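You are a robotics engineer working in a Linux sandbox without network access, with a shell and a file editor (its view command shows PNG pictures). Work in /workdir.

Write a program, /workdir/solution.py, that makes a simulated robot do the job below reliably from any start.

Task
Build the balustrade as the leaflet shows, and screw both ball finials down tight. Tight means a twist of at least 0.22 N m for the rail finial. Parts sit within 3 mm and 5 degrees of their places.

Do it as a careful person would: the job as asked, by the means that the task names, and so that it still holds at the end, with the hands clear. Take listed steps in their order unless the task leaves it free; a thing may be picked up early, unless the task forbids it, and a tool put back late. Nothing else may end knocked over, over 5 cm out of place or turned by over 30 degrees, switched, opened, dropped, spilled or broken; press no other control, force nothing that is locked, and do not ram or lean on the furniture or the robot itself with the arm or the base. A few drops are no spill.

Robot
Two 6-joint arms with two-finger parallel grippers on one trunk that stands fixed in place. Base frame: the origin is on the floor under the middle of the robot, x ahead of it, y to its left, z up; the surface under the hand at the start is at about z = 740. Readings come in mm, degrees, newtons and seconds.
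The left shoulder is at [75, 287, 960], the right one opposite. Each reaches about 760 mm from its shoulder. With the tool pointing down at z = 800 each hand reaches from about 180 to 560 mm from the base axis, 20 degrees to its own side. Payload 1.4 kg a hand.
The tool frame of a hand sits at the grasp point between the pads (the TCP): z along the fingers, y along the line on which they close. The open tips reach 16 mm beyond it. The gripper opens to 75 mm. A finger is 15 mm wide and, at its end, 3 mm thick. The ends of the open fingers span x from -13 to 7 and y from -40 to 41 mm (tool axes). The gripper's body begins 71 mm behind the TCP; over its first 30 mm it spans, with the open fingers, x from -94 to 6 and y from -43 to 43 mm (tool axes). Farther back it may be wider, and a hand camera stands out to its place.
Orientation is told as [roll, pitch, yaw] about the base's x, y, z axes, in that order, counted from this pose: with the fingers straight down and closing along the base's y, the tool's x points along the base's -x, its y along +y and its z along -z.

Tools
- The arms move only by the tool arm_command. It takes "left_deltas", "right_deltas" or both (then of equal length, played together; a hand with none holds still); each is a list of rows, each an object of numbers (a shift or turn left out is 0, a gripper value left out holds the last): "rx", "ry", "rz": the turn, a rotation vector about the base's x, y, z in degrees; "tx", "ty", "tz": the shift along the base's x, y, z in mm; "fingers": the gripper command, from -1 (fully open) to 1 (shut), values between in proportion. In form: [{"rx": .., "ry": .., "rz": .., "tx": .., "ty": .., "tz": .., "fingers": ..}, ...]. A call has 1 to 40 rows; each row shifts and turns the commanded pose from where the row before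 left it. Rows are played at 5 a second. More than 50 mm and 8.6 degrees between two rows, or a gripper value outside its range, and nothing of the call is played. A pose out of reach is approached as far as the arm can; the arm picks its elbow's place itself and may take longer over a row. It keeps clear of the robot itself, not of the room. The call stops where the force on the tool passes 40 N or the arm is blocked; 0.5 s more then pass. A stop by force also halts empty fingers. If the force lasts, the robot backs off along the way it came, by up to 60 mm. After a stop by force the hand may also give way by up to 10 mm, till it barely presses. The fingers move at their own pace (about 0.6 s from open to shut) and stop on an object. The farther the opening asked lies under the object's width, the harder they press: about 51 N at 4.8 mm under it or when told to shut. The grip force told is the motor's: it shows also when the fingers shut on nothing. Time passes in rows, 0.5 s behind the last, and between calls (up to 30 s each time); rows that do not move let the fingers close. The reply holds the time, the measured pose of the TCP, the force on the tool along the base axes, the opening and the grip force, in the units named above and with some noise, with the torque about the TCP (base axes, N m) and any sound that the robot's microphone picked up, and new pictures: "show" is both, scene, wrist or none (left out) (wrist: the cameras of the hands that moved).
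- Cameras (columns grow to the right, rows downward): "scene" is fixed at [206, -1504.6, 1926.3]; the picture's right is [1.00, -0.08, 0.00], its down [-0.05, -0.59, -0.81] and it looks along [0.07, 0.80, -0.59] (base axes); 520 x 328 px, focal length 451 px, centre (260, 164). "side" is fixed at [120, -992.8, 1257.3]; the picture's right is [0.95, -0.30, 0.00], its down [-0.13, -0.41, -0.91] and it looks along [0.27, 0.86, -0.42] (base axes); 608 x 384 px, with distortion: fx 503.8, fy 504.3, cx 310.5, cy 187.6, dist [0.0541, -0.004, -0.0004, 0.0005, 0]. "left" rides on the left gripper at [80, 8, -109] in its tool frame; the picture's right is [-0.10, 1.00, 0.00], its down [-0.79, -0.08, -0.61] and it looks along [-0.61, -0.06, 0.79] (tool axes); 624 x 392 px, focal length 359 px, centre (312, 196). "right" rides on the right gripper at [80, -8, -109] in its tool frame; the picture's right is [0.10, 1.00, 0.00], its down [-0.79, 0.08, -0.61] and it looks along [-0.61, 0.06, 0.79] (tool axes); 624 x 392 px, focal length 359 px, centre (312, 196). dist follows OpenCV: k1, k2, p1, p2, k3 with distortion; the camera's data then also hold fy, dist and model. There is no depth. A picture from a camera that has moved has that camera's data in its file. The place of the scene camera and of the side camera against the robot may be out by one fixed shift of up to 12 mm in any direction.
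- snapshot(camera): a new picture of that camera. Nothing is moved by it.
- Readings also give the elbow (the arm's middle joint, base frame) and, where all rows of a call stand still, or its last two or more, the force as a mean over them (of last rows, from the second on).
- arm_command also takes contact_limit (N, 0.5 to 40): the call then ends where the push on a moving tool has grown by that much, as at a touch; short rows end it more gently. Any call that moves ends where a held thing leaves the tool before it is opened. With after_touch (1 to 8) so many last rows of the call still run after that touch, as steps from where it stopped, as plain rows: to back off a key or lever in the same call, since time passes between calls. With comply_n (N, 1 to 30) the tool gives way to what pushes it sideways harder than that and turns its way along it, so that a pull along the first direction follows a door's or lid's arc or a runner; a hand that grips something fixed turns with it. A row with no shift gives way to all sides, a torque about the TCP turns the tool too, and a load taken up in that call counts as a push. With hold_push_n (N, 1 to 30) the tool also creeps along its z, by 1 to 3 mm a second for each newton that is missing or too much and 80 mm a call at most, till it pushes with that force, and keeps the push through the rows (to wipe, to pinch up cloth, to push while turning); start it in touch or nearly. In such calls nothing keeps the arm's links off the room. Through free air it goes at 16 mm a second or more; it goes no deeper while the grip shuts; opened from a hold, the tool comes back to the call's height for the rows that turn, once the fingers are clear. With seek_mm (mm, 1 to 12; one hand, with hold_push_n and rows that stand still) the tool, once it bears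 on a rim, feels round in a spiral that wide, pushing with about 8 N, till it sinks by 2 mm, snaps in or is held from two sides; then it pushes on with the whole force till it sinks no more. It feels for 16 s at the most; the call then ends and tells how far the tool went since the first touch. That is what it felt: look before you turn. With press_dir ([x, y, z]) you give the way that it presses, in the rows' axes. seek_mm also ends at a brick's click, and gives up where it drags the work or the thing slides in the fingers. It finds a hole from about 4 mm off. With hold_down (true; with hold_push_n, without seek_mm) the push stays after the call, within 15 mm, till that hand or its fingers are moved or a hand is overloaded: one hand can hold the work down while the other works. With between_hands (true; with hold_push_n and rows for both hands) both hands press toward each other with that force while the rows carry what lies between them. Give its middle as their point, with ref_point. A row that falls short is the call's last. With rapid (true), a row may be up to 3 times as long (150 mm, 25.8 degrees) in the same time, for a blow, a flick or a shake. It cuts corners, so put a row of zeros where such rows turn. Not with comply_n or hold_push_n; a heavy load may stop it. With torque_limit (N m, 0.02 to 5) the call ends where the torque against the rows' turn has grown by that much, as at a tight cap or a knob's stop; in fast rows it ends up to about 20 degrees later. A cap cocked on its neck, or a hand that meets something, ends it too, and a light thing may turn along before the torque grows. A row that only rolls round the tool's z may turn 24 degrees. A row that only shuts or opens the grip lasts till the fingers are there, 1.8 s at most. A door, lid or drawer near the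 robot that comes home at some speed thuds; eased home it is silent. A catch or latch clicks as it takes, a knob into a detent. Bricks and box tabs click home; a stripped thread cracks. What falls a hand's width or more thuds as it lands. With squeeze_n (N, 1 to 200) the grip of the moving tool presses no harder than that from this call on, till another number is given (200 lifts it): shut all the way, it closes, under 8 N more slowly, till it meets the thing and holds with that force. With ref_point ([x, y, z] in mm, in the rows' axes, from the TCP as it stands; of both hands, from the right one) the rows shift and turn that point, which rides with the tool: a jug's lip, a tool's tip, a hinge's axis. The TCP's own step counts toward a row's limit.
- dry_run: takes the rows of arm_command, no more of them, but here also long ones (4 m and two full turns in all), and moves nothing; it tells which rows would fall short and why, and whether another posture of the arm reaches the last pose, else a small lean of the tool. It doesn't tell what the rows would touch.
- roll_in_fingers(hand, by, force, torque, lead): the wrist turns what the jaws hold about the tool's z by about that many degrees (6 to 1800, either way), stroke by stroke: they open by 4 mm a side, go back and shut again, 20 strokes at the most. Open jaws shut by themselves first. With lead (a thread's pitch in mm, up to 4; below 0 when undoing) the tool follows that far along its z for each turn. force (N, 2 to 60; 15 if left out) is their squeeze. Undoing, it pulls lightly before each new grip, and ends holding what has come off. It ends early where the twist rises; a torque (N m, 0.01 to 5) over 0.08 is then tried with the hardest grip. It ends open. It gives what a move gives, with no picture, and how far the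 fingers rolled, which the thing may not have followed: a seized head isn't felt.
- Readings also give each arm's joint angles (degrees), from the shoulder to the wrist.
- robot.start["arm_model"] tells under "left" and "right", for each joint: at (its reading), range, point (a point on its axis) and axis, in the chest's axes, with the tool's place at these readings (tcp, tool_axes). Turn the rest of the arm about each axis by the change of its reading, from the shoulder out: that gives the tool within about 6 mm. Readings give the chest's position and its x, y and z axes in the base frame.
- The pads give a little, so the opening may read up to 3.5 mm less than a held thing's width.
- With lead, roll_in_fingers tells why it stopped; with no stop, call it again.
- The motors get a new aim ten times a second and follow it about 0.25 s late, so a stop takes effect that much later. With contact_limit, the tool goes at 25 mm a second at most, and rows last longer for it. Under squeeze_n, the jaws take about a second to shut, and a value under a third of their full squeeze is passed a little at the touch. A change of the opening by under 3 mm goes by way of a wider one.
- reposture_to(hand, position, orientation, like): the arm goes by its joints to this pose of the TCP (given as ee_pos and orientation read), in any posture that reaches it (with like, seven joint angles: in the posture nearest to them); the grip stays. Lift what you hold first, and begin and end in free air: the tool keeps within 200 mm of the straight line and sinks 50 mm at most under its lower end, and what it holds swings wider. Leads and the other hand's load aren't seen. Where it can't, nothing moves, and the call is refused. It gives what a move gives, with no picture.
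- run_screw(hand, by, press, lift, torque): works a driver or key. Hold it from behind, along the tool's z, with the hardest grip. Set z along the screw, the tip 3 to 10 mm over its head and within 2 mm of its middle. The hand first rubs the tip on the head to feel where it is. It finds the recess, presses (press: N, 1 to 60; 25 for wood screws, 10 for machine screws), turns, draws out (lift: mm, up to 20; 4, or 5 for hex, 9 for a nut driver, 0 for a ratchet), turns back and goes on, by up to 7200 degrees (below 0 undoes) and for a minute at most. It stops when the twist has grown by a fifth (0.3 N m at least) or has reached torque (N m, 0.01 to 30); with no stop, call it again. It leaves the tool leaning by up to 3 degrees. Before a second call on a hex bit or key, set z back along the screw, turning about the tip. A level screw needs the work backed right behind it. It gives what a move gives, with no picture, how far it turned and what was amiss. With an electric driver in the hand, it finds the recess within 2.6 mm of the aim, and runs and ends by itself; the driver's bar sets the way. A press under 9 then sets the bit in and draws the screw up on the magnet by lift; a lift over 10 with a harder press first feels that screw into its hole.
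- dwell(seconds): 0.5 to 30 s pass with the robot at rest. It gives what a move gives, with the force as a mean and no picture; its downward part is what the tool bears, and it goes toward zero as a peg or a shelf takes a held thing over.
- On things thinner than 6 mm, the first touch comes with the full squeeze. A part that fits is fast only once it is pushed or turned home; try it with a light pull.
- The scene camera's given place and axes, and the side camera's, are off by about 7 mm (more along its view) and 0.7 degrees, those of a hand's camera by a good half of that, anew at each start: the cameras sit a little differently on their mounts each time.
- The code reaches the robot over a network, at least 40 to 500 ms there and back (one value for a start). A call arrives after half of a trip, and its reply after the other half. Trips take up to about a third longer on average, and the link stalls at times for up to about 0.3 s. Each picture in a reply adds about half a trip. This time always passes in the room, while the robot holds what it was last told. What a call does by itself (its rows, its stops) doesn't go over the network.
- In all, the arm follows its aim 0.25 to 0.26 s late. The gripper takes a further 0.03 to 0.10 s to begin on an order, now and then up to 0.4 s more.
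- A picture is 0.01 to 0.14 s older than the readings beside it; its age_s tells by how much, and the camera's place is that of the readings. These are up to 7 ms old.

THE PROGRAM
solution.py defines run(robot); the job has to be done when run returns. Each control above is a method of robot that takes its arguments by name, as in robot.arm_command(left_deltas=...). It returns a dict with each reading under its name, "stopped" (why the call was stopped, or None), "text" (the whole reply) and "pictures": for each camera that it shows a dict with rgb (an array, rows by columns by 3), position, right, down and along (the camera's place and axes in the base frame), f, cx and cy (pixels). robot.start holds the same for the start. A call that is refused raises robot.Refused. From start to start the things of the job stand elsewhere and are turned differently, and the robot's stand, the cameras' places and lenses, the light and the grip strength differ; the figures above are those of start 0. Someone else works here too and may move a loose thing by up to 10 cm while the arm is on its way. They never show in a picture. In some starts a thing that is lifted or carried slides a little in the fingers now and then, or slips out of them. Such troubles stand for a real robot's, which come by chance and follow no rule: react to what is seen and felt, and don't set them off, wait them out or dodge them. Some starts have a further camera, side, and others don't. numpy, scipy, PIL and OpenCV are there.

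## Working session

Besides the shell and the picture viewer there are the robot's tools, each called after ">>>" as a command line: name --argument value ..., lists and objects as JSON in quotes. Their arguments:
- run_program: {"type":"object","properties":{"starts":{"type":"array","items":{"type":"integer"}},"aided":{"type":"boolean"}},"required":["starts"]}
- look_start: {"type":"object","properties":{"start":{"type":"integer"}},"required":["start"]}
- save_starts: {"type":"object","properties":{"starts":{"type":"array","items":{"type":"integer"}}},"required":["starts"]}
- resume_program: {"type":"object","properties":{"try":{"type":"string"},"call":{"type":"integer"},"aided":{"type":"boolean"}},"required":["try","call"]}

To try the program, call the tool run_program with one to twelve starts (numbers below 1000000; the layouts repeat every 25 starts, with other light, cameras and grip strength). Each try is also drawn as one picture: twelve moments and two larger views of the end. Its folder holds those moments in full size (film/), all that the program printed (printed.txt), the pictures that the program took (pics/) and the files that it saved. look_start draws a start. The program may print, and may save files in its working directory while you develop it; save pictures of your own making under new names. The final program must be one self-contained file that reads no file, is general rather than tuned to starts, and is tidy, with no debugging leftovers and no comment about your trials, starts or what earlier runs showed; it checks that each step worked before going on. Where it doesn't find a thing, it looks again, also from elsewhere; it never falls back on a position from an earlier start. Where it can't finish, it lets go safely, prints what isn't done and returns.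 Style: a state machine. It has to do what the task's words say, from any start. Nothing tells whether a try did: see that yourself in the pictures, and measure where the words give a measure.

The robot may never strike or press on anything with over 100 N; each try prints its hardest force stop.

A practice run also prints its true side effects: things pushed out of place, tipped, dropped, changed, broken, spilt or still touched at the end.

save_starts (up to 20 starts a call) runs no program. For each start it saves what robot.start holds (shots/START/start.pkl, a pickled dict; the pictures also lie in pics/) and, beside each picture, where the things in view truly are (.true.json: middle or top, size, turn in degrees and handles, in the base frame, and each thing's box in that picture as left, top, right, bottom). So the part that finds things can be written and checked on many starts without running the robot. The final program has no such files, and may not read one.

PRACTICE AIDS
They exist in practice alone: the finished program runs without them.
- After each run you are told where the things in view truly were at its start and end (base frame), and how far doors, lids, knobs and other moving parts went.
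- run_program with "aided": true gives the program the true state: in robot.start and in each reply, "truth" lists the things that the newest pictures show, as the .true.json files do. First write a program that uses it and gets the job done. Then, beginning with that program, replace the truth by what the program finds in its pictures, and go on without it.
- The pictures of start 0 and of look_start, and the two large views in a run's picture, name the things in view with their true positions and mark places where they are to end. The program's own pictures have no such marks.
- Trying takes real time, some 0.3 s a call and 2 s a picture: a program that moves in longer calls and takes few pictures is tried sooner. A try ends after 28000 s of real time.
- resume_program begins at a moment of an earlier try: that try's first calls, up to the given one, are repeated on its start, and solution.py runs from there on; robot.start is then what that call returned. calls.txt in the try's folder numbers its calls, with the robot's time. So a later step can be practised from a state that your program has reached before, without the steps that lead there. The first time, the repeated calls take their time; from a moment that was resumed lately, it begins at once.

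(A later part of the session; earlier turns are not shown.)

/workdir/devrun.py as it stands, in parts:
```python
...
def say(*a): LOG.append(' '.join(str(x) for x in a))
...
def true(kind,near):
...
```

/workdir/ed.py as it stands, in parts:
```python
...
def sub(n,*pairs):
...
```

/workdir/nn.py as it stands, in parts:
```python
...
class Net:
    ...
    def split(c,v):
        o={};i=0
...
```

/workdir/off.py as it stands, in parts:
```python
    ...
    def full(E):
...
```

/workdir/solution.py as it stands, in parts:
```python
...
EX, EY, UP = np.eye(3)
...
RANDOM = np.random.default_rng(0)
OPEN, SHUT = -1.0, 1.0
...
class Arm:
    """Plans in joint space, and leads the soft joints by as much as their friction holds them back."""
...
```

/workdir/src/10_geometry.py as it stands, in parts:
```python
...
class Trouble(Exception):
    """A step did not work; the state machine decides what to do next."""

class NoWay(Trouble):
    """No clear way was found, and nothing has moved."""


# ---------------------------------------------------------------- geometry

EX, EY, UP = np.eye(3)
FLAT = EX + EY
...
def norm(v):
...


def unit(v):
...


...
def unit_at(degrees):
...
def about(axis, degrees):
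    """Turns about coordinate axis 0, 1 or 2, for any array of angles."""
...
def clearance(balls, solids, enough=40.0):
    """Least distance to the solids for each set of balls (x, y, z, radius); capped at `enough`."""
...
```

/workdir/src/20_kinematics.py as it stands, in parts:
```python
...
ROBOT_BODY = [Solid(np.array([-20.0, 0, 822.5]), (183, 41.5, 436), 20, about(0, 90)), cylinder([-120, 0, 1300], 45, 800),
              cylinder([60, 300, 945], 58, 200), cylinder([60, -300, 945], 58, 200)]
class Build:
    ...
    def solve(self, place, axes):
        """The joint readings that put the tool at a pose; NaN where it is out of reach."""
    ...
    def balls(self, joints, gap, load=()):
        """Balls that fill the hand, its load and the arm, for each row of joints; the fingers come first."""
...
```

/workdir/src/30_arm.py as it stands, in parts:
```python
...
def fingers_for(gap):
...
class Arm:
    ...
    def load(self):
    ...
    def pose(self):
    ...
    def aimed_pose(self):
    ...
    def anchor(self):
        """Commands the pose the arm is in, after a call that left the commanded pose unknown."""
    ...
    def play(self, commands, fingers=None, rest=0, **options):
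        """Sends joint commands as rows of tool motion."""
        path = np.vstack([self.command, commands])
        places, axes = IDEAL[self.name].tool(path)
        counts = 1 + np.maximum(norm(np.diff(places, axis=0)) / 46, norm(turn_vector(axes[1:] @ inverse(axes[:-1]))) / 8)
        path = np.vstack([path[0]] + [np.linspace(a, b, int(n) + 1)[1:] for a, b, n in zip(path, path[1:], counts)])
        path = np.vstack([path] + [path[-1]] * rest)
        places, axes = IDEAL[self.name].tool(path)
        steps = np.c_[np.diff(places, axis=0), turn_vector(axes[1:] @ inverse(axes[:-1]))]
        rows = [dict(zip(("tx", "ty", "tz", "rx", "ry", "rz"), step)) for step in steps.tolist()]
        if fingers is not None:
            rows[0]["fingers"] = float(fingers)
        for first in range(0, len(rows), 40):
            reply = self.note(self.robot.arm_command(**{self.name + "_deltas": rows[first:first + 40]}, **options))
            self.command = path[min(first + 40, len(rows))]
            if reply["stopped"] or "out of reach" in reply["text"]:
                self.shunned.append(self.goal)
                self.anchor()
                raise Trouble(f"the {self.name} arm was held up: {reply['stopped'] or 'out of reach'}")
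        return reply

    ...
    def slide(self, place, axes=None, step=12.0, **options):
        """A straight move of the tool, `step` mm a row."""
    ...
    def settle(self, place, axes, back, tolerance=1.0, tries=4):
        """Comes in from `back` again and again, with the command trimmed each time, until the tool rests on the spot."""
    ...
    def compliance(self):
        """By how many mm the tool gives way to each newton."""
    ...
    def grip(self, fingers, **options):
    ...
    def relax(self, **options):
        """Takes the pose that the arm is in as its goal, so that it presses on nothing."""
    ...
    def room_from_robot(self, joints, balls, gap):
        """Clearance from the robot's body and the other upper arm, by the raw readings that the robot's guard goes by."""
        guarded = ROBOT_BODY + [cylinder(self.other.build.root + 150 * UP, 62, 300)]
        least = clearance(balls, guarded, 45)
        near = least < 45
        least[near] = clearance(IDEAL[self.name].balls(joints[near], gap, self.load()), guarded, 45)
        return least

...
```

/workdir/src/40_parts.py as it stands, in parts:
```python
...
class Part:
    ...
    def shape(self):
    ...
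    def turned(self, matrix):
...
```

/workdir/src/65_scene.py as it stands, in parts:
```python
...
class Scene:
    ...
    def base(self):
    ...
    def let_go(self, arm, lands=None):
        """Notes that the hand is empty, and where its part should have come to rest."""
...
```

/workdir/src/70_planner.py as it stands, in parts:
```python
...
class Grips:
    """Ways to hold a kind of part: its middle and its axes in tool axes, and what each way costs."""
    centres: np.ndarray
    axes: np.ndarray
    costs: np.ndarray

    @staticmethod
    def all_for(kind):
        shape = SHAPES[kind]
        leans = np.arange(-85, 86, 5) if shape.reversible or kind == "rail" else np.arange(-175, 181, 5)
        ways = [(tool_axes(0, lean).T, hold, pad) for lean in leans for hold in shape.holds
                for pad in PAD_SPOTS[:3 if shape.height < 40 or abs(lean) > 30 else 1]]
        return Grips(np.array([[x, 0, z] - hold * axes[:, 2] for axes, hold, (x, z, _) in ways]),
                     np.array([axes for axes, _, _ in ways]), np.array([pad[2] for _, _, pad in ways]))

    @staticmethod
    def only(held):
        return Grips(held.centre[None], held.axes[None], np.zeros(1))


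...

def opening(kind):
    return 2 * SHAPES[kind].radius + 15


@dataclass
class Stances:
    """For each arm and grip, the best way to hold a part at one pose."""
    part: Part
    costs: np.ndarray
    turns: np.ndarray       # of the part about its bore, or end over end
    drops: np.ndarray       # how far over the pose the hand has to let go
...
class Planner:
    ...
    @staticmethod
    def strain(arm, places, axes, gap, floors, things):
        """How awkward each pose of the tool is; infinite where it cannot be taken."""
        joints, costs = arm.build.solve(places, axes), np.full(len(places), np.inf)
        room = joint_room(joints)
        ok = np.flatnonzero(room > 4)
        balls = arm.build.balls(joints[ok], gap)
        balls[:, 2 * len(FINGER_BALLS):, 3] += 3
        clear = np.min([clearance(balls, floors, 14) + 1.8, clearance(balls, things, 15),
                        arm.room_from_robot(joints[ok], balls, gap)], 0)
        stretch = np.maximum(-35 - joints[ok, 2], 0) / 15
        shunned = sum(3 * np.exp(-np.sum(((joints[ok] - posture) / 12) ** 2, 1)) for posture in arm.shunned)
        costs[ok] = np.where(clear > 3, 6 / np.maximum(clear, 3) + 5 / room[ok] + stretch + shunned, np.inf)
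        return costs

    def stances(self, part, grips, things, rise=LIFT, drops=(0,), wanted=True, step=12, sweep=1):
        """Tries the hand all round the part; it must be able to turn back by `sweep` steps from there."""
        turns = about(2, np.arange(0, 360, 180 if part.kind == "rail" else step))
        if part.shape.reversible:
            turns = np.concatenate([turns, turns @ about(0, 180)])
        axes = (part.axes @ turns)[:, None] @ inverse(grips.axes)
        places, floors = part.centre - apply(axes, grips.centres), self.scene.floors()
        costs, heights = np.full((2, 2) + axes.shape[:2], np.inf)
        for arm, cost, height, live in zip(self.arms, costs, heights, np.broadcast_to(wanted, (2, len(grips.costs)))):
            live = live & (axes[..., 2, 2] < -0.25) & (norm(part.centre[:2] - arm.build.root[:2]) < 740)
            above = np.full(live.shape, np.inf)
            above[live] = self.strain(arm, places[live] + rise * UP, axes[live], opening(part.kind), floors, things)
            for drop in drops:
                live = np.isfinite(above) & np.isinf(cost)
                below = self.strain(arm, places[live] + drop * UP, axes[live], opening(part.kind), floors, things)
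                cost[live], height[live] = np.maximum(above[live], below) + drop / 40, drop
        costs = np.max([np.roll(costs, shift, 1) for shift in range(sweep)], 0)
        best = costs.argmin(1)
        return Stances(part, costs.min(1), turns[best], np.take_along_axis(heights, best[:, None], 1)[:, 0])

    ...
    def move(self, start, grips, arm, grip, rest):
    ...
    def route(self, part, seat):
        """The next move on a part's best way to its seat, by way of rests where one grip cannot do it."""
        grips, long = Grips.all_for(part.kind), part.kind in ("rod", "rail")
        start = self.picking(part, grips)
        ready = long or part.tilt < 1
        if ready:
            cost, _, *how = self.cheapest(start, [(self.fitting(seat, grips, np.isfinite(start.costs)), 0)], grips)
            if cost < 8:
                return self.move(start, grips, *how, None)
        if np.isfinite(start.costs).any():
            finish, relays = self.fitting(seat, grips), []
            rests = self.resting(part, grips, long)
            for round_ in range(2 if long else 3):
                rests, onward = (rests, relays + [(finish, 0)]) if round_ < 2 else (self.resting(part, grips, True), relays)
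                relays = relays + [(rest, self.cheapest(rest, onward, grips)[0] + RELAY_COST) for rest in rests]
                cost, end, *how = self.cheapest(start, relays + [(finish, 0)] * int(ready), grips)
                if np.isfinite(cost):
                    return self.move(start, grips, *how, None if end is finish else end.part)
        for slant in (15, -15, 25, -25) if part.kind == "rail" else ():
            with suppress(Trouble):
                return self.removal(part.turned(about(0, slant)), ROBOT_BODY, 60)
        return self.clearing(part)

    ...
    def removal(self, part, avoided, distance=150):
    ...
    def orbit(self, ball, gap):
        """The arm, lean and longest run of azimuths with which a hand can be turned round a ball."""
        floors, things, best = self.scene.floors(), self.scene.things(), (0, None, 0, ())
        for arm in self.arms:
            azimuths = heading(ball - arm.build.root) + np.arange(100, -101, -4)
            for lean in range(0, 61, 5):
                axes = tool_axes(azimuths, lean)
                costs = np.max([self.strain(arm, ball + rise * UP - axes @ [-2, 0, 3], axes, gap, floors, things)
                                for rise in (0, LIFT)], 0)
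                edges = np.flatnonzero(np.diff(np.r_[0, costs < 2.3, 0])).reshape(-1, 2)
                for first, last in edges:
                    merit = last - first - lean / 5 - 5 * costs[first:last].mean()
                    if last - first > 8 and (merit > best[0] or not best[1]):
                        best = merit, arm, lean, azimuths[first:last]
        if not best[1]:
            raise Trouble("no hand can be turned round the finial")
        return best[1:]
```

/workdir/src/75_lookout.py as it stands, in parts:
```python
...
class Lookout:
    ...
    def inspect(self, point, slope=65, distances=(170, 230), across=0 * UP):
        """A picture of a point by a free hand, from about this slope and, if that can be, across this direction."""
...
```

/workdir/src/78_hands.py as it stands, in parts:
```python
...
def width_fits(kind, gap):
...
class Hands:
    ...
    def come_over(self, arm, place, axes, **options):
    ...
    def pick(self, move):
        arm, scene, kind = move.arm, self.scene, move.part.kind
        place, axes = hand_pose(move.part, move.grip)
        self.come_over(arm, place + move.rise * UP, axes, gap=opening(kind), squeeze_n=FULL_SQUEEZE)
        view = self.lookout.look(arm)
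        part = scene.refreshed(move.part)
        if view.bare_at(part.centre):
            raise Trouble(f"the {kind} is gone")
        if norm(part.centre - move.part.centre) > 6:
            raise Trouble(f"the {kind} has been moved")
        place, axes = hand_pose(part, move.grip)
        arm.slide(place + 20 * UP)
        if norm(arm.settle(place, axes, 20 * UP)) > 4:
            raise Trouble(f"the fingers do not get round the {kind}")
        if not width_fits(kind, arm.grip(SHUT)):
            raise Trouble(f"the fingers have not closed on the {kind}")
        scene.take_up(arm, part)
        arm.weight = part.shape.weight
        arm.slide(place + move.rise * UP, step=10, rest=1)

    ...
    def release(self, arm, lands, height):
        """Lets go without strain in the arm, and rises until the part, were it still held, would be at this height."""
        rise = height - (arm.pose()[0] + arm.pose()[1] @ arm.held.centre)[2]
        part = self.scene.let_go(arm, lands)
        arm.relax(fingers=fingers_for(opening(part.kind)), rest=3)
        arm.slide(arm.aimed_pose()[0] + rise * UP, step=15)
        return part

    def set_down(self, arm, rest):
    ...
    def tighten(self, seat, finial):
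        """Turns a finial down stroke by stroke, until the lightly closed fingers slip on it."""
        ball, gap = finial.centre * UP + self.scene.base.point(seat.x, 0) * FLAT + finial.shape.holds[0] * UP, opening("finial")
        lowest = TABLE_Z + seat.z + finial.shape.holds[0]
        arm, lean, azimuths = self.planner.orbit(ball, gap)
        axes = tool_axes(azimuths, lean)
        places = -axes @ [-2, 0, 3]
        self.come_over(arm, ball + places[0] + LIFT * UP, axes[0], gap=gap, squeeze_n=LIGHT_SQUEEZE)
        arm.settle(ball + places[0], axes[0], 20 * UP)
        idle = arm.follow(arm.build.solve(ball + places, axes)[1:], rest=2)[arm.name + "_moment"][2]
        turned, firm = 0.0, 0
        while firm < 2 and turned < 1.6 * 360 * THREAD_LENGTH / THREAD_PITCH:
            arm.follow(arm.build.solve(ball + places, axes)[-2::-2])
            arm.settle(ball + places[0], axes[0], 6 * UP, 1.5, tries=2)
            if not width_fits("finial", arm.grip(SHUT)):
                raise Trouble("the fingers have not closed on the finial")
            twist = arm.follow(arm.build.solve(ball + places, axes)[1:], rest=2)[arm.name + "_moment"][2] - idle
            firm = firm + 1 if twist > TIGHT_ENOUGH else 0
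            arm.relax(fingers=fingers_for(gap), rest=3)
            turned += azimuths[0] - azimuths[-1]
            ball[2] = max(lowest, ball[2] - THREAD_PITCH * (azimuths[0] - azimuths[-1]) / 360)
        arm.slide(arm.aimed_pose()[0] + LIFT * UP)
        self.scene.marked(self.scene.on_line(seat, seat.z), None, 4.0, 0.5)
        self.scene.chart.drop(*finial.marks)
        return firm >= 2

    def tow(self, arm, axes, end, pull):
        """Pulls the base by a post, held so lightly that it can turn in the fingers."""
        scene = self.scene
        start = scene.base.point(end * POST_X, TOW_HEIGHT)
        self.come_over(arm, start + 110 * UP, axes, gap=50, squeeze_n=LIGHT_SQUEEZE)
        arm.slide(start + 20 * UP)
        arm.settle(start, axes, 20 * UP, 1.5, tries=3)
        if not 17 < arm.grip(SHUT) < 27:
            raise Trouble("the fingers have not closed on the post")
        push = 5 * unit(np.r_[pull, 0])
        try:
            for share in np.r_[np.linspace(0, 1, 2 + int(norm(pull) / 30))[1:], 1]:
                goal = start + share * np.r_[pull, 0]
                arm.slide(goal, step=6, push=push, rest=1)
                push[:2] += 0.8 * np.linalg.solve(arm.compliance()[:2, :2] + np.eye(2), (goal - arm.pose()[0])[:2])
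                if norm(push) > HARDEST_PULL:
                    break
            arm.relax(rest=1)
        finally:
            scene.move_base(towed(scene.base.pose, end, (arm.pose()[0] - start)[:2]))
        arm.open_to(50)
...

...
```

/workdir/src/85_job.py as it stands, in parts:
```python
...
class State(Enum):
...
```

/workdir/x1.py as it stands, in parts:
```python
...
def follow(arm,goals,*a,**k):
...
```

```bash
cd /workdir && cat > e7.py <<'EOF'
from ed import sub
sub(10,'''class NoWay(Trouble):
    """No clear way was found, and nothing has moved."""
''','''class NoWay(Trouble):
    """No clear way was found, and nothing has moved."""


class Stopped(Trouble):
    """The robot has ended a call early."""
''')
sub(30,'''                self.shunned.append(self.goal)
                self.anchor()
                raise Trouble(f"the {self.name} arm was held up''','''                self.shunned += [] if "torque_limit" in options else [self.goal]
                self.anchor()
                raise Stopped(f"the {self.name} arm was held up''',
'''balls(joints[near], gap, self.load()), guarded, 45)''','''balls(joints[near], gap + 28, self.load()), guarded, 45) - 2''',
'''        least = clearance(balls, guarded, 45)
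        near = least < 45
''','''        least = clearance(balls, guarded, 60)
        near = least < 60
''')
sub(70,'''def opening(kind):
    return 2 * SHAPES[kind].radius + 15
''','''def opening(kind):
    return max(2 * SHAPES[kind].radius + 15, 38)


def way_out(part, places, axes, rise=LIFT):
    """The shift that takes open fingers up and off a part, square to the line on which they close."""
    solid, closing = part.solid(), axes[..., 1]
    top = part.centre[2] + np.abs(solid.axes[2]) @ solid.half
    return unit(UP - closing[..., 2:] * closing) * np.maximum(rise, top + 28 - places[..., 2:])
''',
'''    def strain(arm, places, axes, gap, floors, things):''','''    def strain(arm, places, axes, gap, floors, things, margin=0):''',
'''clearance(balls, things, 15),''','''clearance(balls, things, 15 + margin) - margin,''',
'''        costs, heights = np.full((2, 2) + axes.shape[:2], np.inf)
''','''        outside, gap = places + way_out(part, places, axes, rise), opening(part.kind)
        costs, heights = np.full((2, 2) + axes.shape[:2], np.inf)
''',
'''self.strain(arm, places[live] + rise * UP, axes[live], opening(part.kind), floors, things)''','''self.strain(arm, outside[live], axes[live], gap, floors, things, 5)''',
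'''axes[live], opening(part.kind), floors, things)
                cost''','''axes[live], gap, floors, things)
                cost''',
'''        for slant in (15, -15, 25, -25) if part.kind == "rail" else ():
            with suppress(Trouble):
                return self.removal(part.turned(about(0, slant)), ROBOT_BODY, 60)
''','''        elif part.kind == "rail":
            for slant in (15, -15, 20, -20, 25, -25):
                with suppress(Trouble):
                    return self.removal(part.turned(about(0, slant)), ROBOT_BODY, 60)
''')
sub(78,'''        self.come_over(arm, place + move.rise * UP, axes, gap=opening(kind), squeeze_n=FULL_SQUEEZE)
''','''        out = way_out(move.part, place, axes, move.rise)
        self.come_over(arm, place + out, axes, gap=opening(kind), squeeze_n=FULL_SQUEEZE)
''',
'''        arm.slide(place + 20 * UP)
        if norm(arm.settle(place, axes, 20 * UP)) > 4:''','''        arm.slide(place + 20 * unit(out))
        if norm(arm.settle(place, axes, 20 * unit(out))) > 4:''',
'''        arm.slide(place + move.rise * UP, step=10, rest=1)''','''        arm.slide(place + move.rise * unit(out), step=10, rest=1)''',
'''        """Lets go without strain in the arm, and rises until the part, were it still held, would be at this height."""
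        rise = height - (arm.pose()[0] + arm.pose()[1] @ arm.held.centre)[2]
        part = self.scene.let_go(arm, lands)
        arm.relax(fingers=fingers_for(opening(part.kind)), rest=3)
        arm.slide(arm.aimed_pose()[0] + rise * UP, step=15)
        return part
''','''        """Lets go without strain in the arm, and rises off the part, at least until it would be at this height if held."""
        place, axes = arm.pose()
        out = way_out(lands, place, axes, height - (place + axes @ arm.held.centre)[2])
        self.scene.let_go(arm, lands)
        arm.relax(fingers=fingers_for(opening(lands.kind)), rest=3)
        arm.slide(arm.aimed_pose()[0] + out, step=15)
''',
'''        """Turns a finial down stroke by stroke, until the lightly closed fingers slip on it."""''','''        """Turns a finial down stroke by stroke. True once it has stood up to the twist of two strokes running."""''',
'''gap=gap, squeeze_n=LIGHT_SQUEEZE)
        arm.settle(ball + places[0], axes[0], 20 * UP)
''','''gap=gap, squeeze_n=FULL_SQUEEZE)
        arm.settle(ball + places[0], axes[0], 20 * UP)
''',
'''            arm.follow(arm.build.solve(ball + places, axes)[-2::-2])
            arm.settle(ball + places[0], axes[0], 6 * UP, 1.5, tries=2)
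            if not width_fits("finial", arm.grip(SHUT)):
                raise Trouble("the fingers have not closed on the finial")
            twist = arm.follow(arm.build.solve(ball + places, axes)[1:], rest=2)[arm.name + "_moment"][2] - idle
            firm = firm + 1 if twist > TIGHT_ENOUGH else 0
''','''            arc = arm.build.solve(ball + places, axes)
            arm.follow(arc[np.abs(arc - arm.goal).max(1).argmin()::-1])
            if not width_fits("finial", arm.grip(SHUT)):
                raise Trouble("the fingers have not closed on the finial")
            firm = firm + 1 if self.resists(arm, np.linspace(arc[0], arc[4], 12) if firm else arc[1:], idle) else 0
''',
'''    def tow(self''','''    @staticmethod
    def resists(arm, arc, idle):
        try:
            return arm.follow(arc, rest=2, torque_limit=TIGHT_ENOUGH)[arm.name + "_moment"][2] - idle > TIGHT_ENOUGH
        except Stopped:
            return True

    def tow(self''',
'''        push = 5 * unit(np.r_[pull, 0])
        try:
            for share in np.r_[np.linspace(0, 1, 2 + int(norm(pull) / 30))[1:], 1]:
                goal = start + share * np.r_[pull, 0]
                arm.slide(goal, step=6, push=push, rest=1)
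                push[:2] += 0.8 * np.linalg.solve(arm.compliance()[:2, :2] + np.eye(2), (goal - arm.pose()[0])[:2])
                if norm(push) > HARDEST_PULL:
                    break
''','''        way = unit(np.r_[pull, 0])
        push = way * (5 + 5 * abs(way @ scene.base.axes[:, 0]))
        try:
            for share in np.r_[np.linspace(0, 1, 2 + int(norm(pull) / 30))[1:], 1, 1, 1, 1]:
                goal = start + share * np.r_[pull, 0]
                arm.slide(goal, step=6, push=push, rest=2)
                miss = (goal - arm.pose()[0])[:2]
                push[:2] += 0.8 * np.linalg.solve(arm.compliance()[:2, :2] + np.eye(2), miss)
                if norm(push) > HARDEST_PULL or (share == 1 and norm(miss) < 5):
                    break
''')
sub(70,'''np.arange(100, -101, -4)''','''np.arange(105, -106, -7)''',
'''merit = last - first - lean / 5 - 5 * costs[first:last].mean()
                    if last - first > 8''','''merit = last - first - lean / 9 - 3 * costs[first:last].mean()
                    if last - first > 5''')
EOF
python3 e7.py && cat ed.py ck.py lib.py && sed -n 1,200p label.py
```

```text
import glob
def sub(n,*pairs):
    p=glob.glob(f'/workdir/src/{n}*.py')[0] if isinstance(n,int) else '/workdir/'+n;s=open(p).read()
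    for a,b in zip(pairs[::2],pairs[1::2]):
        assert s.count(a)==1,(n,s.count(a),a);s=s.replace(a,b)
    open(p,'w').write(s)
from lib import *
import gzip
class Dummy:
    class Refused(Exception): pass
class Loader(pickle.Unpickler):
    def persistent_load(s,p): return globals()[p[1]] if p[0]=='c' else State[p[1]] if p[0]=='s' else Dummy() if p[0]=='r' else None if p[0]=='e' else np.frombuffer(p[2],'f2').reshape(p[1]).astype('f')
def ck(run,call):
    return Loader(gzip.open(glob.glob('/workdir/runs/%s/ck_%s_*.gz'%(run.replace('_','_start'),call))[0])).load()
def plan(job,extra=(),sc=.8):
    S=job.scene;ev={k:S.floor.evidence(k) for k in PIECES};im=np.full(ev['table'].shape+(3,),60.)
    for k,c in(('table',(120,150,180)),('board',(150,220,240)),('rest',(90,90,200)),('holder',(200,120,60)),('leaflet',(255,255,255))): im[ev[k]>.3]=c
    im=cv2.resize(im.astype('B'),None,fx=4*sc,fy=4*sc,interpolation=0);P=lambda p:np.int32((np.asarray(p)[...,:2]-Floor.GRID[0,0]+2)*sc)
    def box(s,c):
        if s.radius and s.radius==s.half[0] and abs(s.axes[2,2])>.9: cv2.circle(im,tuple(P(s.centre)),int(s.radius*sc),c)
        else: cv2.polylines(im,[cv2.convexHull(P(s.centre+(np.array(np.meshgrid([-1,1],[-1,1],[-1,1])).reshape(3,-1).T*s.half)@s.axes.T))],1,c)
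    for s in S.floors()[1:]+ROBOT_BODY: box(s,(0,0,0))
    for s in S.things(): box(s,(0,0,255))
    for s in extra: box(s,(0,160,0))
    return np.rot90(im[:,::-1][::-1],-1)[:,::-1][int(150*sc):int(1060*sc),int(200*sc):int(1600*sc)].copy()
if __name__=='__main__':
    cv2.imwrite('v/t.png',np.vstack([plan(ck(*a.split(':')),sc=.6) for a in sys.argv[1:]]))
"""the solution's sources, with float weights from FINDER and GAUGE"""
import os;os.environ['OPENBLAS_NUM_THREADS']='1'
import glob,pickle,sys,time,json,nn
for _f in sorted(glob.glob('/workdir/src/[1-8]*.py')): exec(compile(open(_f).read(),_f,'exec'))
np.set_printoptions(precision=2,suppress=True,linewidth=170)
def unpack_weights(name): return getattr(nn,name.title()).split(np.load(os.environ.get(name.upper(),f'/workdir/net/{name}.npy')))
from scene import *
CL='other table board rest holder leaflet base beam shaft cover sleeve cup bead urn collar finial tip stud shoulder hole eye'.split();CI={k:i for i,k in enumerate(CL)}
ANY=len(CL)   # some background class
yy,xx=np.mgrid[:196,:312];PIX=np.stack([2*xx+.5,2*yy+.5],-1);RAY=unit(np.concatenate([(PIX-C)/F,np.ones((196,312,1))],-1)).astype('f')
def hit_box(o,d,half):
    with np.errstate(all='ignore'):
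        a,b=(-np.array(half)-o).astype('f')/d,(np.array(half)-o).astype('f')/d;lo,hi=np.minimum(a,b).max(-1),np.maximum(a,b).min(-1)
    return np.where((lo<hi)&(lo>0),lo,np.inf)
def hit_rev(o,d,prof):
    P=[(0,prof[0][1])]+list(prof)+[(0,prof[-1][1])];best=np.full(d.shape[:-1],np.inf);d=d.astype(float);dd=d[...,0]**2+d[...,1]**2;od=o[0]*d[...,0]+o[1]*d[...,1];oo=o[0]**2+o[1]**2
    with np.errstate(all='ignore'):
      for (r0,z0),(r1,z1) in zip(P,P[1:]):
        if abs(z1-z0)<1e-6:
            t=(z0-o[2])/d[...,2];ok=(oo+2*t*od+t*t*dd<max(r0,r1)**2)&(t>0);best=np.where(ok&(t<best),t,best);continue
        k=(r1-r0)/(z1-z0);e=r0+k*(o[2]-z0);A=dd-(k*d[...,2])**2;B=od-e*k*d[...,2];q=np.sqrt(B*B-A*(oo-e*e))
        for t in((-B-q)/A,(-B+q)/A):
            z=o[2]+t*d[...,2];best=np.where((z>=z0)&(z<=z1)&(t>0)&(t<best),t,best)
    return best
class Canvas:
    def __init__(s,c,R): s.c,s.R=c,R;s.D=RAY@R.T.astype('f');s.z=np.full((196,312),np.inf);s.id=np.zeros((196,312),'B');s.T=[]
    def window(s,p,A,half):
        q=(p+(np.array([[i,j,k] for i in(-1,1) for j in(-1,1) for k in(-1,1)])*half)@A.T-s.c)@s.R
        if q[:,2].max()<5: return None
        if q[:,2].min()<5: return np.s_[:,:]
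        u=(q[:,:2]/q[:,2:]*F+C)/2;lo=np.maximum(np.floor(u.min(0))-1,0).astype(int);hi=np.minimum(u.max(0)+2,[312,196]).astype(int)
        return np.s_[lo[1]:hi[1],lo[0]:hi[0]] if (hi>lo).all() else None
    def put(s,p,A,shape,label):
        rev=isinstance(shape,list);half=[max(r for r,z in shape)]*2+[max(abs(z) for r,z in shape)] if rev else shape;w=s.window(p,A,half)
        if w is None: return
        o=(s.c-p)@A;d=s.D[w]@A.astype('f');t=hit_rev(o,d,shape) if rev else hit_box(o,d,shape);m=t<s.z[w]
        s.z[w][m]=t[m];s.id[w][m]=label(o+d[m]*t[m][:,None]) if callable(label) else label
    def mark(s,k,p,axis,w=1.,key=-1):
        s.T.append([CI[k],*((p-s.c)@s.R),*(axis@s.R),w,key,*p]);return 31+len(s.T)
def rim(k,half,b): return lambda q:np.where((abs(q[:,:2])>np.array(half[:2])-b).any(1),ANY,CI[k])
def fat(prof,g): return [(r+g,z) for r,z in prof]
def render(v,c,R,E,Fu,things):
    """things: dicts with kind, centre, axes (base, rail) or axis, weight, key"""
    cv=Canvas(c,R);b=Fu['bench'];B=about(2,b[2]);o=np.r_[b[:2],740.]
    with np.errstate(all='ignore'):
        t=(740-c[2])/cv.D[...,2];q=(c+cv.D*t[...,None]-o)@B
    cv.id[:]=np.where((t>0)&(q[...,0]>-215)&(q[...,0]<520)&(abs(q[...,1])<1100),ANY,0);cv.id[(t>0)&(q[...,0]>-150)&(q[...,0]<430)&(abs(q[...,1])<620)]=1
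    for k,half,z,g in(('left',(149,114,7.5),747.5,1.5),('right',(149,114,7.5),747.5,1.5),('rest',(25,120,7.5),747.5,3),('holder',(18,85,12),767,1)):
        x=Fu[k];A=about(2,x[2]);p=np.r_[x[:2],z];cv.put(p-.1*UP,A,np.add(half,[g,g,0]),ANY);cv.put(p,A,np.add(half,[-g,-g,0]),CI.get(k,2));
        if k=='rest':
            for y in(-90,90): cv.put(p+A@[0,y,11],A,(24,8,3.5),CI[k])
    x=Fu['leaflet'];A=about(2,x[2]);L=A@about(1,-61.5);p=np.r_[x[:2],740]+A@[-24,0,0]
    cv.put(p+L@[150,0,0],L,(168,228,1),lambda q:np.where((abs(q[:,0])>138)|(abs(q[:,1])>196),ANY,CI['leaflet']))
    if (c-p-L@[150,0,0])@L[:,2]<25 or abs((c-p)@A[:,1])>200: cv.put(p+A@[190,0,60],A,(90,228,60),ANY)
    by=lambda k:[t for t in things if t['kind']==k]
    ends=lambda t:[(t['centre']+82*s*t['axis'],s*t['axis']) for s in(-1,1)]
    for t in things:
        k,p,w,key=t['kind'],t['centre'],t.get('weight',1.),t['key']*10
        if k=='base':
            A=t['axes'];o=p-104.5*A[:,2];H=[]
            for n,x in enumerate((-60,0,60)):
                h=o+A@[x,0,40];H.append(CI['base'] if any(norm((e-h)[:2])<7 and e[2]<h[2]-1 for r in by('rod') for e,_ in ends(r)) else cv.mark('hole',h,A[:,0],w,key+n))
            cv.put(o+24*A[:,2],A,(158,27,16),lambda q:np.where((q[:,2]>15.9)&(abs(q[:,0])<80)&(np.hypot((q[:,0]+90)%60-30,q[:,1])<14),np.array(H)[np.clip(np.round(q[:,0]/60).astype(int)+1,0,2)],CI['base']))
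            for n,x in enumerate((-125,125)):
                cv.put(o+A@[x,0,4],A,(32,65,4),CI['base']);s=o+A@[x,0,209];h=o+A@[x,0,167]
                a=CI['shaft'] if any(norm(f['centre']-23*f['axis']-s+8*UP)<10 for f in by('finial')) else cv.mark('stud',s,A[:,2],w,key+3+n)
                e=CI['shaft'] if any(abs(r['centre'][2]-h[2]-9)<8 and norm(r['centre']-p)<90 for r in by('rail')) else cv.mark('shoulder',h,A[:,2],w,key+5+n)
                cv.put(o+A@[x,0,0],A,[(12,40),(12,165),(10,167),(4.8,167),(4.8,209)],lambda q:np.where(q[:,2]>180,a,np.where(q[:,2]>143,e,CI['shaft'])))
        elif k=='rail':
            A=t['axes'];H=[CI['beam'] if any(norm(f['centre']-p-A@[x,0,15])<8 for f in by('collar')) else cv.mark('eye',p+A@[x,0,9],-np.sign(x)*A[:,0],w,key+n) for n,x in enumerate((-125,125))]
            cv.put(p,A,(152,18,9),lambda q:np.where(abs(q[:,0])>102,np.where(q[:,0]<0,*H),CI['beam']))
        elif k=='rod':
            H=[]
            for n,(e,a) in enumerate(ends(t)):
                buried=(a[2]<-.9 and e[2]<779) or any(norm((e-r['centre'])@r['axes']*[0,1,1])<10 and norm(e-r['centre'])<80 for r in by('rail')) or any(norm(f['centre']-e)<PROF[f['kind']][-1][1]+1 for f in things if f['kind'] in('sleeve','cup','bead','urn'))
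                H.append(CI['shaft'] if buried else cv.mark('tip',e,a,w,key+n))
            cv.put(p,upright_on(t['axis']),fat(PROF[k],.4),lambda q:np.where(q[:,2]>56,H[1],np.where(q[:,2]<-56,H[0],CI['shaft'])))
        else: cv.put(p,upright_on(t['axis']),PROF[k],cv.mark(k,p,t['axis'],w,key))
    # things that may hide the scene: the robot's body, the other arm, the own hand
    maybe=np.zeros((196,312),'B');sure=maybe.copy();zz=np.minimum(cv.z,np.where(cv.D[...,2]<0,(740-c[2])/np.minimum(cv.D[...,2],-1e-4),1e4))
    maybe[hit_box(c-[-20,0,835],cv.D,(178,430,52))<zz]=1;sure[hit_box(c-[-20,0,830],cv.D,(145,400,12))<zz]=1;maybe[hit_box(c-[-40,0,400],cv.D,(150,150,430))<zz]=1
    a=v['h']=='left';O=Build(-SIDES[v['h']],E[int(a)]);ob=O.balls(v['oj'][None],v['ogap'])[0];pl=O.chain(v['oj'])[0];ob=np.vstack([ob]+[np.r_[pl[1]+s*(pl[2]-pl[1]),45] for s in np.linspace(-.3,1,8)])
    def hull(P,grow,out,depth):
        q=(P[:,:3]-c)@R;ok=q[:,2]>P[:,3]+5
        if not ok.any(): return
        q,r=q[ok],np.maximum(P[ok,3]+grow,.3);an=np.linspace(0,6.28,11)[:,None,None];u=(q[:,:2]/q[:,2:]*F+C+(r*norm(q)/q[:,2]**2*F)[:,None]*np.concatenate([np.cos(an),np.sin(an)],2)).reshape(-1,2)/2
        m=np.zeros((196,312),'B');cv2.fillConvexPoly(m,cv2.convexHull(np.clip(u,-3000,3000).astype('i')),1);out[(m>0)&(zz>(norm(q)-r).min()+depth)]=1
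    nf=len(FINGER_BALLS)
    for P in[ob[:nf],ob[nf:2*nf],ob[2*nf:2*nf+20]]+[x[None] for x in ob[2*nf+20:]]: hull(P,7 if len(P)==1 else 3,maybe,0)
    for x in ob: hull(x[None],-.35*x[3]-1,sure,2*x[3])
    Bd=Build(SIDES[v['h']],E[1-int(a)]);f=FINGER_BALLS+[0,v['gap']/2,0,0];T=lambda P:np.c_[(P[:,:3]-Bd.camera_place)@Bd.camera_axes@R.T+c,P[:,3]]
    for P in(f,f*[1,-1,1,1],PALM_BALLS[:20]): hull(T(P),3.5,maybe,0)
    for P in(f[5:],f[5:]*[1,-1,1,1],PALM_BALLS[:20]): hull(T(P),-4,sure,75)
    maybe|=sure;cv.id[sure>0]=0;cv.id[maybe>0]|=128
    return cv.id,np.array(cv.T,'f').reshape(-1,12)
def thing(t,key,axes):
    k=KIND[t['name']];p=np.array(t['centre'],float);o=dict(kind=k,centre=p,key=key)
    if k=='base': o['axes']=about(2,t['yaw']);p[2]=844.5
    elif k=='rail':
        A=about(2,t['yaw']);o['axes']=A@about(1,t['tilt']*axes.get('rail',1)) if t['tilt']>1 else A
    elif t['tilt']<3 or t['tilt']>177:
        o['axis']=UP*(1 if t['tilt']<3 else -1);h=PROF[k][-1][1]
        for z in(740,755):
            if abs(p[2]-h-z)<.7: p[2]=z+h
    else:
        a=axes.get(tuple(t['centre']),0)
        if abs(t['tilt']-90)<2: a=t['yaw']-90
        o['axis']=about(2,a)@about(1,t['tilt'])@UP;o['weight']=.3
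    return o
def static_world(d,n):
    Fu,ax=pickle.load(open(f'lab/furn{n%25}.pkl','rb'));x=Fu['right'];bj=45 if x[2]>25 else 0;Fu['bench']=np.r_[(Fu['left'][:2]+x[:2])/2,bj];return Fu,ax
def views_things(d,ax):
    """per view, the things with the unlisted ones carried over"""
    cur=world(d['V']);cnt={};state=[]
    for t in cur:
        cnt[t['name']]=cnt.get(t['name'],0)+1
        if cnt[t['name']]<={'plain baluster':3,'baluster cup':1,'slim urn':1}.get(t['name'],2): state.append(t)
    out=[]
    for v in d['V']:
        used=set()
        for _,i,t in sorted([(norm(np.subtract(s['centre'],t['centre'])),i,n) for i,s in enumerate(state) for n,t in enumerate(v['truth']) if s['name']==t['name']]):
            if i in used or -1-t in used: continue
            used|={i,-1-t};state[i]=v['truth'][t]
        out.append([thing(t,i,ax) for i,t in enumerate(state)])
    return out
def paint(v,ids):
    im=cv2.resize(cv2.imread(v['file']),(312,196),interpolation=cv2.INTER_AREA);col=np.random.default_rng(3).integers(40,255,(128,3));col[0]=0;col[ANY]=128
    o=(.65*255*(im/255)**.7+.35*col[ids&127]).astype('B');o[(ids>127)&((xx+yy)%6==0)]=255;return o
if __name__=='__main__':
  for fn in sys.argv[1:]:
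    d=pickle.load(open(fn,'rb'));n=int(fn.split('start')[1][:-3]);Fu,ax=static_world(d,n);c,R=d['o']['pose'];out=[];fix=pickle.load(open(fn[:-2]+'fix','rb')) if os.path.exists(fn[:-2]+'fix') else None
    TH=fix['things'] if fix else views_things(d,ax)
    if fix: c,R=fix['pose'];d['E']=fix['E']
    for i,(v,th) in enumerate(zip(d['V'],TH)):
        ids,T=render(v,c[i],R[i],d['E'],Fu,th);T[:,7]*=1 if d['o']['n'][i]>60 else .4
        if n==0 and 14<=i<46: ids[(ids==ANY)|(ids==2)|(ids==4)|(ids==1)]=ANY;T[:,7]*=.3
        out.append(dict(jpg=cv2.imencode('.jpg',cv2.imread(v['file']),[cv2.IMWRITE_JPEG_QUALITY,96,cv2.IMWRITE_JPEG_SAMPLING_FACTOR,cv2.IMWRITE_JPEG_SAMPLING_FACTOR_444])[1],ids=cv2.imencode('.png',ids)[1],T=T,area=np.bincount(ids.ravel(),minlength=128)[32:32+len(T)],up=R[i][2]))
    pickle.dump(out,open(fn[:-2]+'lb','wb'))
```

```bash
cd /workdir && cat fake.py && cat mk.sh && cat net/g4.log | tail -3
```

```text
"""fake.py layouts... : the whole job on a toy robot with synthetic sightings"""
from lib import *
import label,copy,traceback
from scene import PROF
import lib;G=lib.__dict__;VERB=int(os.environ.get('V',0))
class Fake:
    class Refused(Exception): pass
    def __init__(s,n,seed=0):
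        f=glob.glob(f'/workdir/lab/*_start{n%25}.an')[0];d=pickle.load(open(f,'rb'));s.Fu=label.static_world(d,n)[0];s.rng=np.random.default_rng(n)
        s.T=copy.deepcopy(pickle.load(open(f[:-2]+'fix','rb'))['things'][-1]);s.start=pickle.load(open(f'/workdir/shots/{n%25}/start.pkl','rb'))
        s.E=np.array(d['E']);s.B={h:Build(SIDES[h],np.r_[e,np.zeros(6)]) for h,e in zip(SIDES,s.E)}
        s.j={h:read_joints(s.start,h) for h in SIDES};s.cmd={h:s.j[h].copy() for h in SIDES};s.gap={h:75. for h in SIDES};s.held={h:None for h in SIDES};s.t=0;s.pics=0;s.notes=[];s.mz=0;s.worst={}
        for t in s.T:
            if 'axes' not in t: t['axes']=turn_onto(t['axis'])
        s.base=next(t for t in s.T if t['kind']=='base');s.b0=s.base['centre'].copy()
        s.furn=[x for k,v in s.Fu.items() if k!='bench' for x in furniture({'left':'board','right':'board'}.get(k,k),v+(about(2,v[2])@[-5,0,0] if k=='leaflet' else 0))]
        s.slip=float(os.environ.get('SLIP',0))
    def bp(s): return Base(np.r_[s.base['centre'][:2],heading(s.base['axes'][:,0])])
    def pose(s,h): return s.B[h].tool(s.j[h],np.clip((s.cmd[h]-s.j[h])/.5,-1,1))
    def reply(s,stopped=None):
        r=dict(stopped=stopped,text='',clock=s.t)
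        for h,g in SIDES.items():
            a=s.j[h];r.update({h+'_joint angles':[-g*a[0],a[1],0,a[2]+90,a[3]+90,g*a[4]+90,g*a[5]],h+'_ee_pos':IDEAL[h].tool(a)[0],h+'_finger_gap':s.gap[h],h+'_moment':[0,0,s.mz],h+'_ft_force':[0,0,0]})
        return r
    def reposture_to(s,hand,**k): s.cmd[hand]=s.j[hand].copy();s.t+=1;return s.reply()
    def fingers(s,h,f):
        gap=(1-f)/2*75;p,A=s.pose(h);H=s.held[h]
        if H and gap>s.gap[h]+1:
            t=H[0];s.held[h]=None
            if t['kind']!='base' and not H[3]: s.land(t)
        elif H: return
        elif gap<s.gap[h]-1:
            for t in s.T:
                if t['kind']=='base':
                    for e in(-1,1):
                        q=s.bp().point(125*e,0)
                        if norm((q-p)[:2])<8 and p[2]<900 and gap<24: s.held[h]=(t,e,None,0);s.gap[h]=23;return
                    continue
                P=Part(t['kind'],t['centre'],t['axes'])
                if P.solid().distance(p+np.outer([0,6,12],A[:,2])).min()<0 and gap<2*P.shape.radius:
                    c=(t['centre']-p)@A
                    if abs(c[1])>3: s.notes.append(f"off grip {t['kind']} {c.round(1)}")
                    a=A.T@t['axes'];a=turn_onto(EY*np.sign(a[1,1]),a[:,1])@a if t['kind']=='rail' else turn_onto(unit(a[:,2]*[1,0,1]),a[:,2])@a
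                    s.held[h]=(t,c*[1,0,1],a,'turns' in t);s.gap[h]=2*P.shape.radius-1.5;return
        s.gap[h]=gap
    def land(s,t,scatter=0):
        k=t['kind'];B=s.bp();sh=SHAPES[k]
        for seat in leaflet_seats():
            e=(t['centre']-B.point(seat.x,seat.z))
            if seat.kind==k and norm(e[:2])<8 and e[2]+seat.z<seat.entry and angle_between(t['axes'][:,2]*(np.sign(t['axes'][2,2]) if sh.reversible else 1),UP)<10:
                s.notes.append(f'{k}:{norm(e[:2]):.1f}/{e[2]:.0f}');t['centre']=B.point(seat.x,seat.z+10*(k=='finial'));t['axes']=B.axes.copy();t['axis']=UP;t['seated']=1
                if k=='finial': t['turns']=0
                return
        if scatter: t['centre']=t['centre']+np.r_[s.rng.normal(0,30,2),0];t['axes']=about(2,s.rng.uniform(0,360))@about(1,0 if k=='rail' else 90 if k=='rod' else s.rng.choice([0,180]) if k in('cover','collar') else s.rng.choice([0,90,90,180]))
        z=755 if any(f.distance(np.r_[t['centre'][:2],750])<0 for f in s.furn) else 740;up=abs(t['axes'][2,2])>.7
        t['axes']=turn_onto(UP*np.sign(t['axes'][2,2]) if up else unit(t['axes'][:,2]*FLAT),t['axes'][:,2])@t['axes'];t['axis']=t['axes'][:,2];z+=sh.height/2 if up else sh.radius
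        s.notes.append(f"({'LOST' if scatter else 'rest'} {k} {'up' if up else 'lying'} {t['centre'][2]-z:.0f})");t['centre']=np.r_[t['centre'][:2],z]
    def arm_command(s,show='none',**k):
        h='left' if 'left_deltas' in k else 'right';s.mz=0;stop=None;J=[]
        for r in k[h+'_deltas']:
            d=np.array([r[x] for x in('tx','ty','tz')]);w=[r[x] for x in('rx','ry','rz')];assert norm(d)<=50 and norm(w)<=8.6,(d,w)
            if 'fingers' in r: s.fingers(h,r['fingers'])
            p0,A0=s.pose(h);p,A=IDEAL[h].tool(s.cmd[h]);s.cmd[h]=c=IDEAL[h].solve(p+d,turn(w)@A);assert np.isfinite(c).all()
            b=IDEAL[h].burden(c);c=c-SAG[0]-SAG[1]*b;f=FRICTION[0]+FRICTION[1]*abs(b);s.j[h]=np.clip(s.j[h],c-f,c+f);s.t+=.2;p,A=s.pose(h);H=s.held[h];J.append(s.j[h])
            if H and H[0]['kind']=='base':
                q=towed(s.bp().pose,H[1],(p-p0)[:2]);s.base['centre'][:2]=q[:2];s.base['axes']=about(2,q[2])
            elif H and H[3]:
                t=H[0];t['turns']-=turn_vector(A@A0.T)[2]/360;t['centre'][2]=960+max(0,10-1.25*t['turns']);s.mz=.5*(t['turns']>8)
            elif H:
                t=H[0];t['centre'],t['axes']=p+A@H[1],A@H[2];t['axis']=t['axes'][:,2]
                if norm(d)>15 and s.rng.random()<s.slip: s.held[h]=None;s.gap[h]=0;s.land(t,1);stop='the held thing left the tool';break
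        H=s.held[h];S=[TABLE]+s.furn+s.bp().footing()+s.bp().posts()+[Part(t['kind'],t['centre'],t['axes']).solid() for t in s.T if t['kind']!='base' and not(H and H[0] is t)]
        c=clearance(s.B[h].balls(np.array(J),s.gap[h]+4*bool(H)),S).min()
        if c<-1.5 and not(H and H[0]['kind']=='base'): s.notes.append(f'!TOUCH {s.job.state.name} {c:.0f}')
        s.t+=.8;r=s.reply(stop)
        if show!='none': s.pics+=1;s.t+=.5;r['pictures']={h:dict(rgb=np.zeros((392,624,3),'B'),f=359.4)};o='left' if h=='right' else 'right';s.shots=getattr(s,'shots',[])+[(r['pictures'][h]['rgb'],dict(h=h,oj=s.j[o],ogap=s.gap[o],gap=s.gap[h]),s.B[h].camera(s.j[h],np.clip((s.cmd[h]-s.j[h])/.5,-1,1)),copy.deepcopy(s.T))];s.shots=s.shots[-20:]
        return r
def fake_read(self,view,up,expected=()):
    t0=time.process_time();_,v,(c,R),T=next(x for x in F.shots if x[0] is view.rgb);ids,M=label.render(v,c,R,F.E,F.Fu,T);area=np.bincount(ids.ravel(),minlength=128)[32:32+len(M)];ids=ids[::2,::2]
    view.surfaces=np.dstack([(ids==0)|(ids>127)|(ids==label.ANY)]+[ids==k for k in range(1,6)]+[(ids>5)&(ids<9)]).astype('f');out=[]
    for m,a in zip(M,area):
        k=label.CL[int(m[0])];p=m[1:4].astype(float);dist=norm(p);size=SPANS[k]/dist*180
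        if view.shows(p,0) and size>4.5 and a>size**2*(.3 if k in('tip','stud') else .6): out.append(Sighting(k,unit(p+F.rng.normal(0,.3,3)),dist*np.exp(F.rng.normal(0,.015)),.02,unit(m[4:7]+F.rng.normal(0,.03,3)),.9,.9))
    F.render+=time.process_time()-t0;return out
Eye.read=fake_read
if __name__=='__main__':
  for n in map(int,sys.argv[1:]):
    F=Fake(n);F.render=0;G['RANDOM']=np.random.default_rng(n);t0=time.process_time();job=F.job=Job(F);G['print']=lambda *a,**k:F.notes.append('['+a[0][9:]+']') if a[0].startswith('Tro') else 0;import builtins;P=builtins.print
    try:
        while job.state is not State.DONE:
            st=job.state;t1=time.process_time()-F.render;k=len(F.notes);job.advance()
            if st in(State.SEARCH,State.PLACE_BASE): F.notes.append(st.name[0])
            if st is State.CHOOSE and job.state is State.PICK: m=job.move;F.notes.append('%s%d'%(m.arm.name[0].upper(),round(np.degrees(np.arctan2(-m.grip.axes[0,2],-m.grip.axes[2,2])))))
            if sum(x[0]=='[' for x in F.notes)>int(os.environ.get('MAXT',2)): break
            if VERB: P('%5.0f'%F.t,st.name,'cpu %.1f'%(time.process_time()-F.render-t1),*F.notes[k:],flush=True)
    except Exception: traceback.print_exc()
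    F.notes=[x for x in F.notes if not(':' in x and '[' not in x and float(x.split(':')[1].split('/')[0])<1.6 and abs(int(x.split('/')[1]))<20)]
    if os.environ.get('DUMP'): F.shots=0;pickle.dump((F,job),open('/tmp/job.pkl','wb'))
    P(n,'seated',sum('seated' in t for t in F.T),'t %.0f pics %d cpu %.0f'%(F.t,F.pics,time.process_time()-t0-F.render),'base',(F.base['centre']-F.b0)[:2].round(),*F.notes,flush=True)
#!/bin/bash
# mk.sh runs... : labels and patches
cd /workdir
for d in "$@"; do python3 lab2.py $d && HARD=1 python3 patch.py lab/$(basename $d).ix; done
50387 items 249888 weights
2 min step 1080 ce 0.2656 hit 0.9287 off 0.0805 scale 0.0604 axis 0.2152
```

```bash
cd /workdir && sed -i "s/s.mz=.5\*(t\['turns'\]>8)/s.mz=.5*(t['turns']>5.6)/; s/960+max(0,10-1.25\*t\['turns'\])/963+max(0,7-1.25*t['turns'])/; s/seat.z+10\*(k=='finial')/seat.z+7*(k=='finial')/" fake.py && time python3 fake.py 0 1 2>&1 | tail -20
```

```text
0 seated 16 t 1530 pics 97 cpu 43 base [0. 0.] L-30 cover:0.8/44 R50 cover:1.2/59 L35 rod:2.5/-4 L30 rod:3.4/-3 L50 rod:2.5/-4 L-30 cup:1.6/-3 L-45 R0 sleeve:0.5/44 R60 urn:1.8/-4 R25 R25 R30 [the left arm finds no clear way.] L50 R0 R45 R50 finial:1.6/6
1 seated 16 t 1623 pics 99 cpu 36 base [0. 0.] L0 !TOUCH PICK -3 (rest cover up -1) R55 cover:2.3/12 R55 cover:1.7/13 R70 rod:1.6/-4 L45 rod:1.7/-4 L60 rod:2.0/-4 L-35 (rest cup up -0) R55 R60 sleeve:2.5/-4 R55 sleeve:2.1/-4 R60 urn:2.2/-4 R35 bead:1.4/29 R55 bead:1.6/-4 R35 L50 L55 !TOUCH FIT -2 collar:2.1/-4 L55 finial:1.8/5 R50
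real	1m56.893s
user	1m34.560s
sys	0m0.596s
```

```bash
cd /workdir && cat > x2.py <<'EOF'
ODD=8
def EXP(job):
    T={tuple(t['centre']):t for v in REC.views for t in v['truth'] or [] if t['tilt']>25 and not any(k in t['name'] for k in('plain','base'))}
    for p in T:
        for _ in range(ODD):
            with suppress(Trouble): job.lookout.inspect(np.array(p,float),RANDOM.uniform(25,80),np.array([170,230])*RANDOM.uniform(.8,1.3),np.r_[unit_at(RANDOM.uniform(0,360)),0])
_follow=Arm.follow
def follow(arm,goals,*a,**k):
    if REC.last['clock']>TMAX+250: raise RuntimeError('time')
    try: r=_follow(arm,goals,*a,**k)
    except Stopped:
        r=next(q for _,n,_,q,*_ in REC.log[::-1] if n=='arm_command')
        if 'torque_limit' in k: twist(arm,r,'S:'+str(r['stopped'])[:30])
        raise
    if REC.job.state is State.TIGHTEN and k.get('rest')==2: twist(arm,r,'')
    if REC.job.state is State.PLACE_BASE and np.any(k.get('push',0)): say('F',k['push'][:2].round(),(arm.pose()[0]-arm.aimed_pose()[0]).round())
    return r
def twist(arm,r,note):
    t=true('finial',arm.pose()[0]);say('|%.2f'%r[arm.name+'_moment'][2],t and '%d %d'%(t['centre'][2]-740,t['yaw']),note,*[l for l in r['text'].split('\n') if 'heard' in l or 'crack' in l])
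Arm.follow=follow
EOF
python3 build.py dev x2.py MAXT=8 TMAX=2500 && rm -f STOP
```

```text
640422 chars
```

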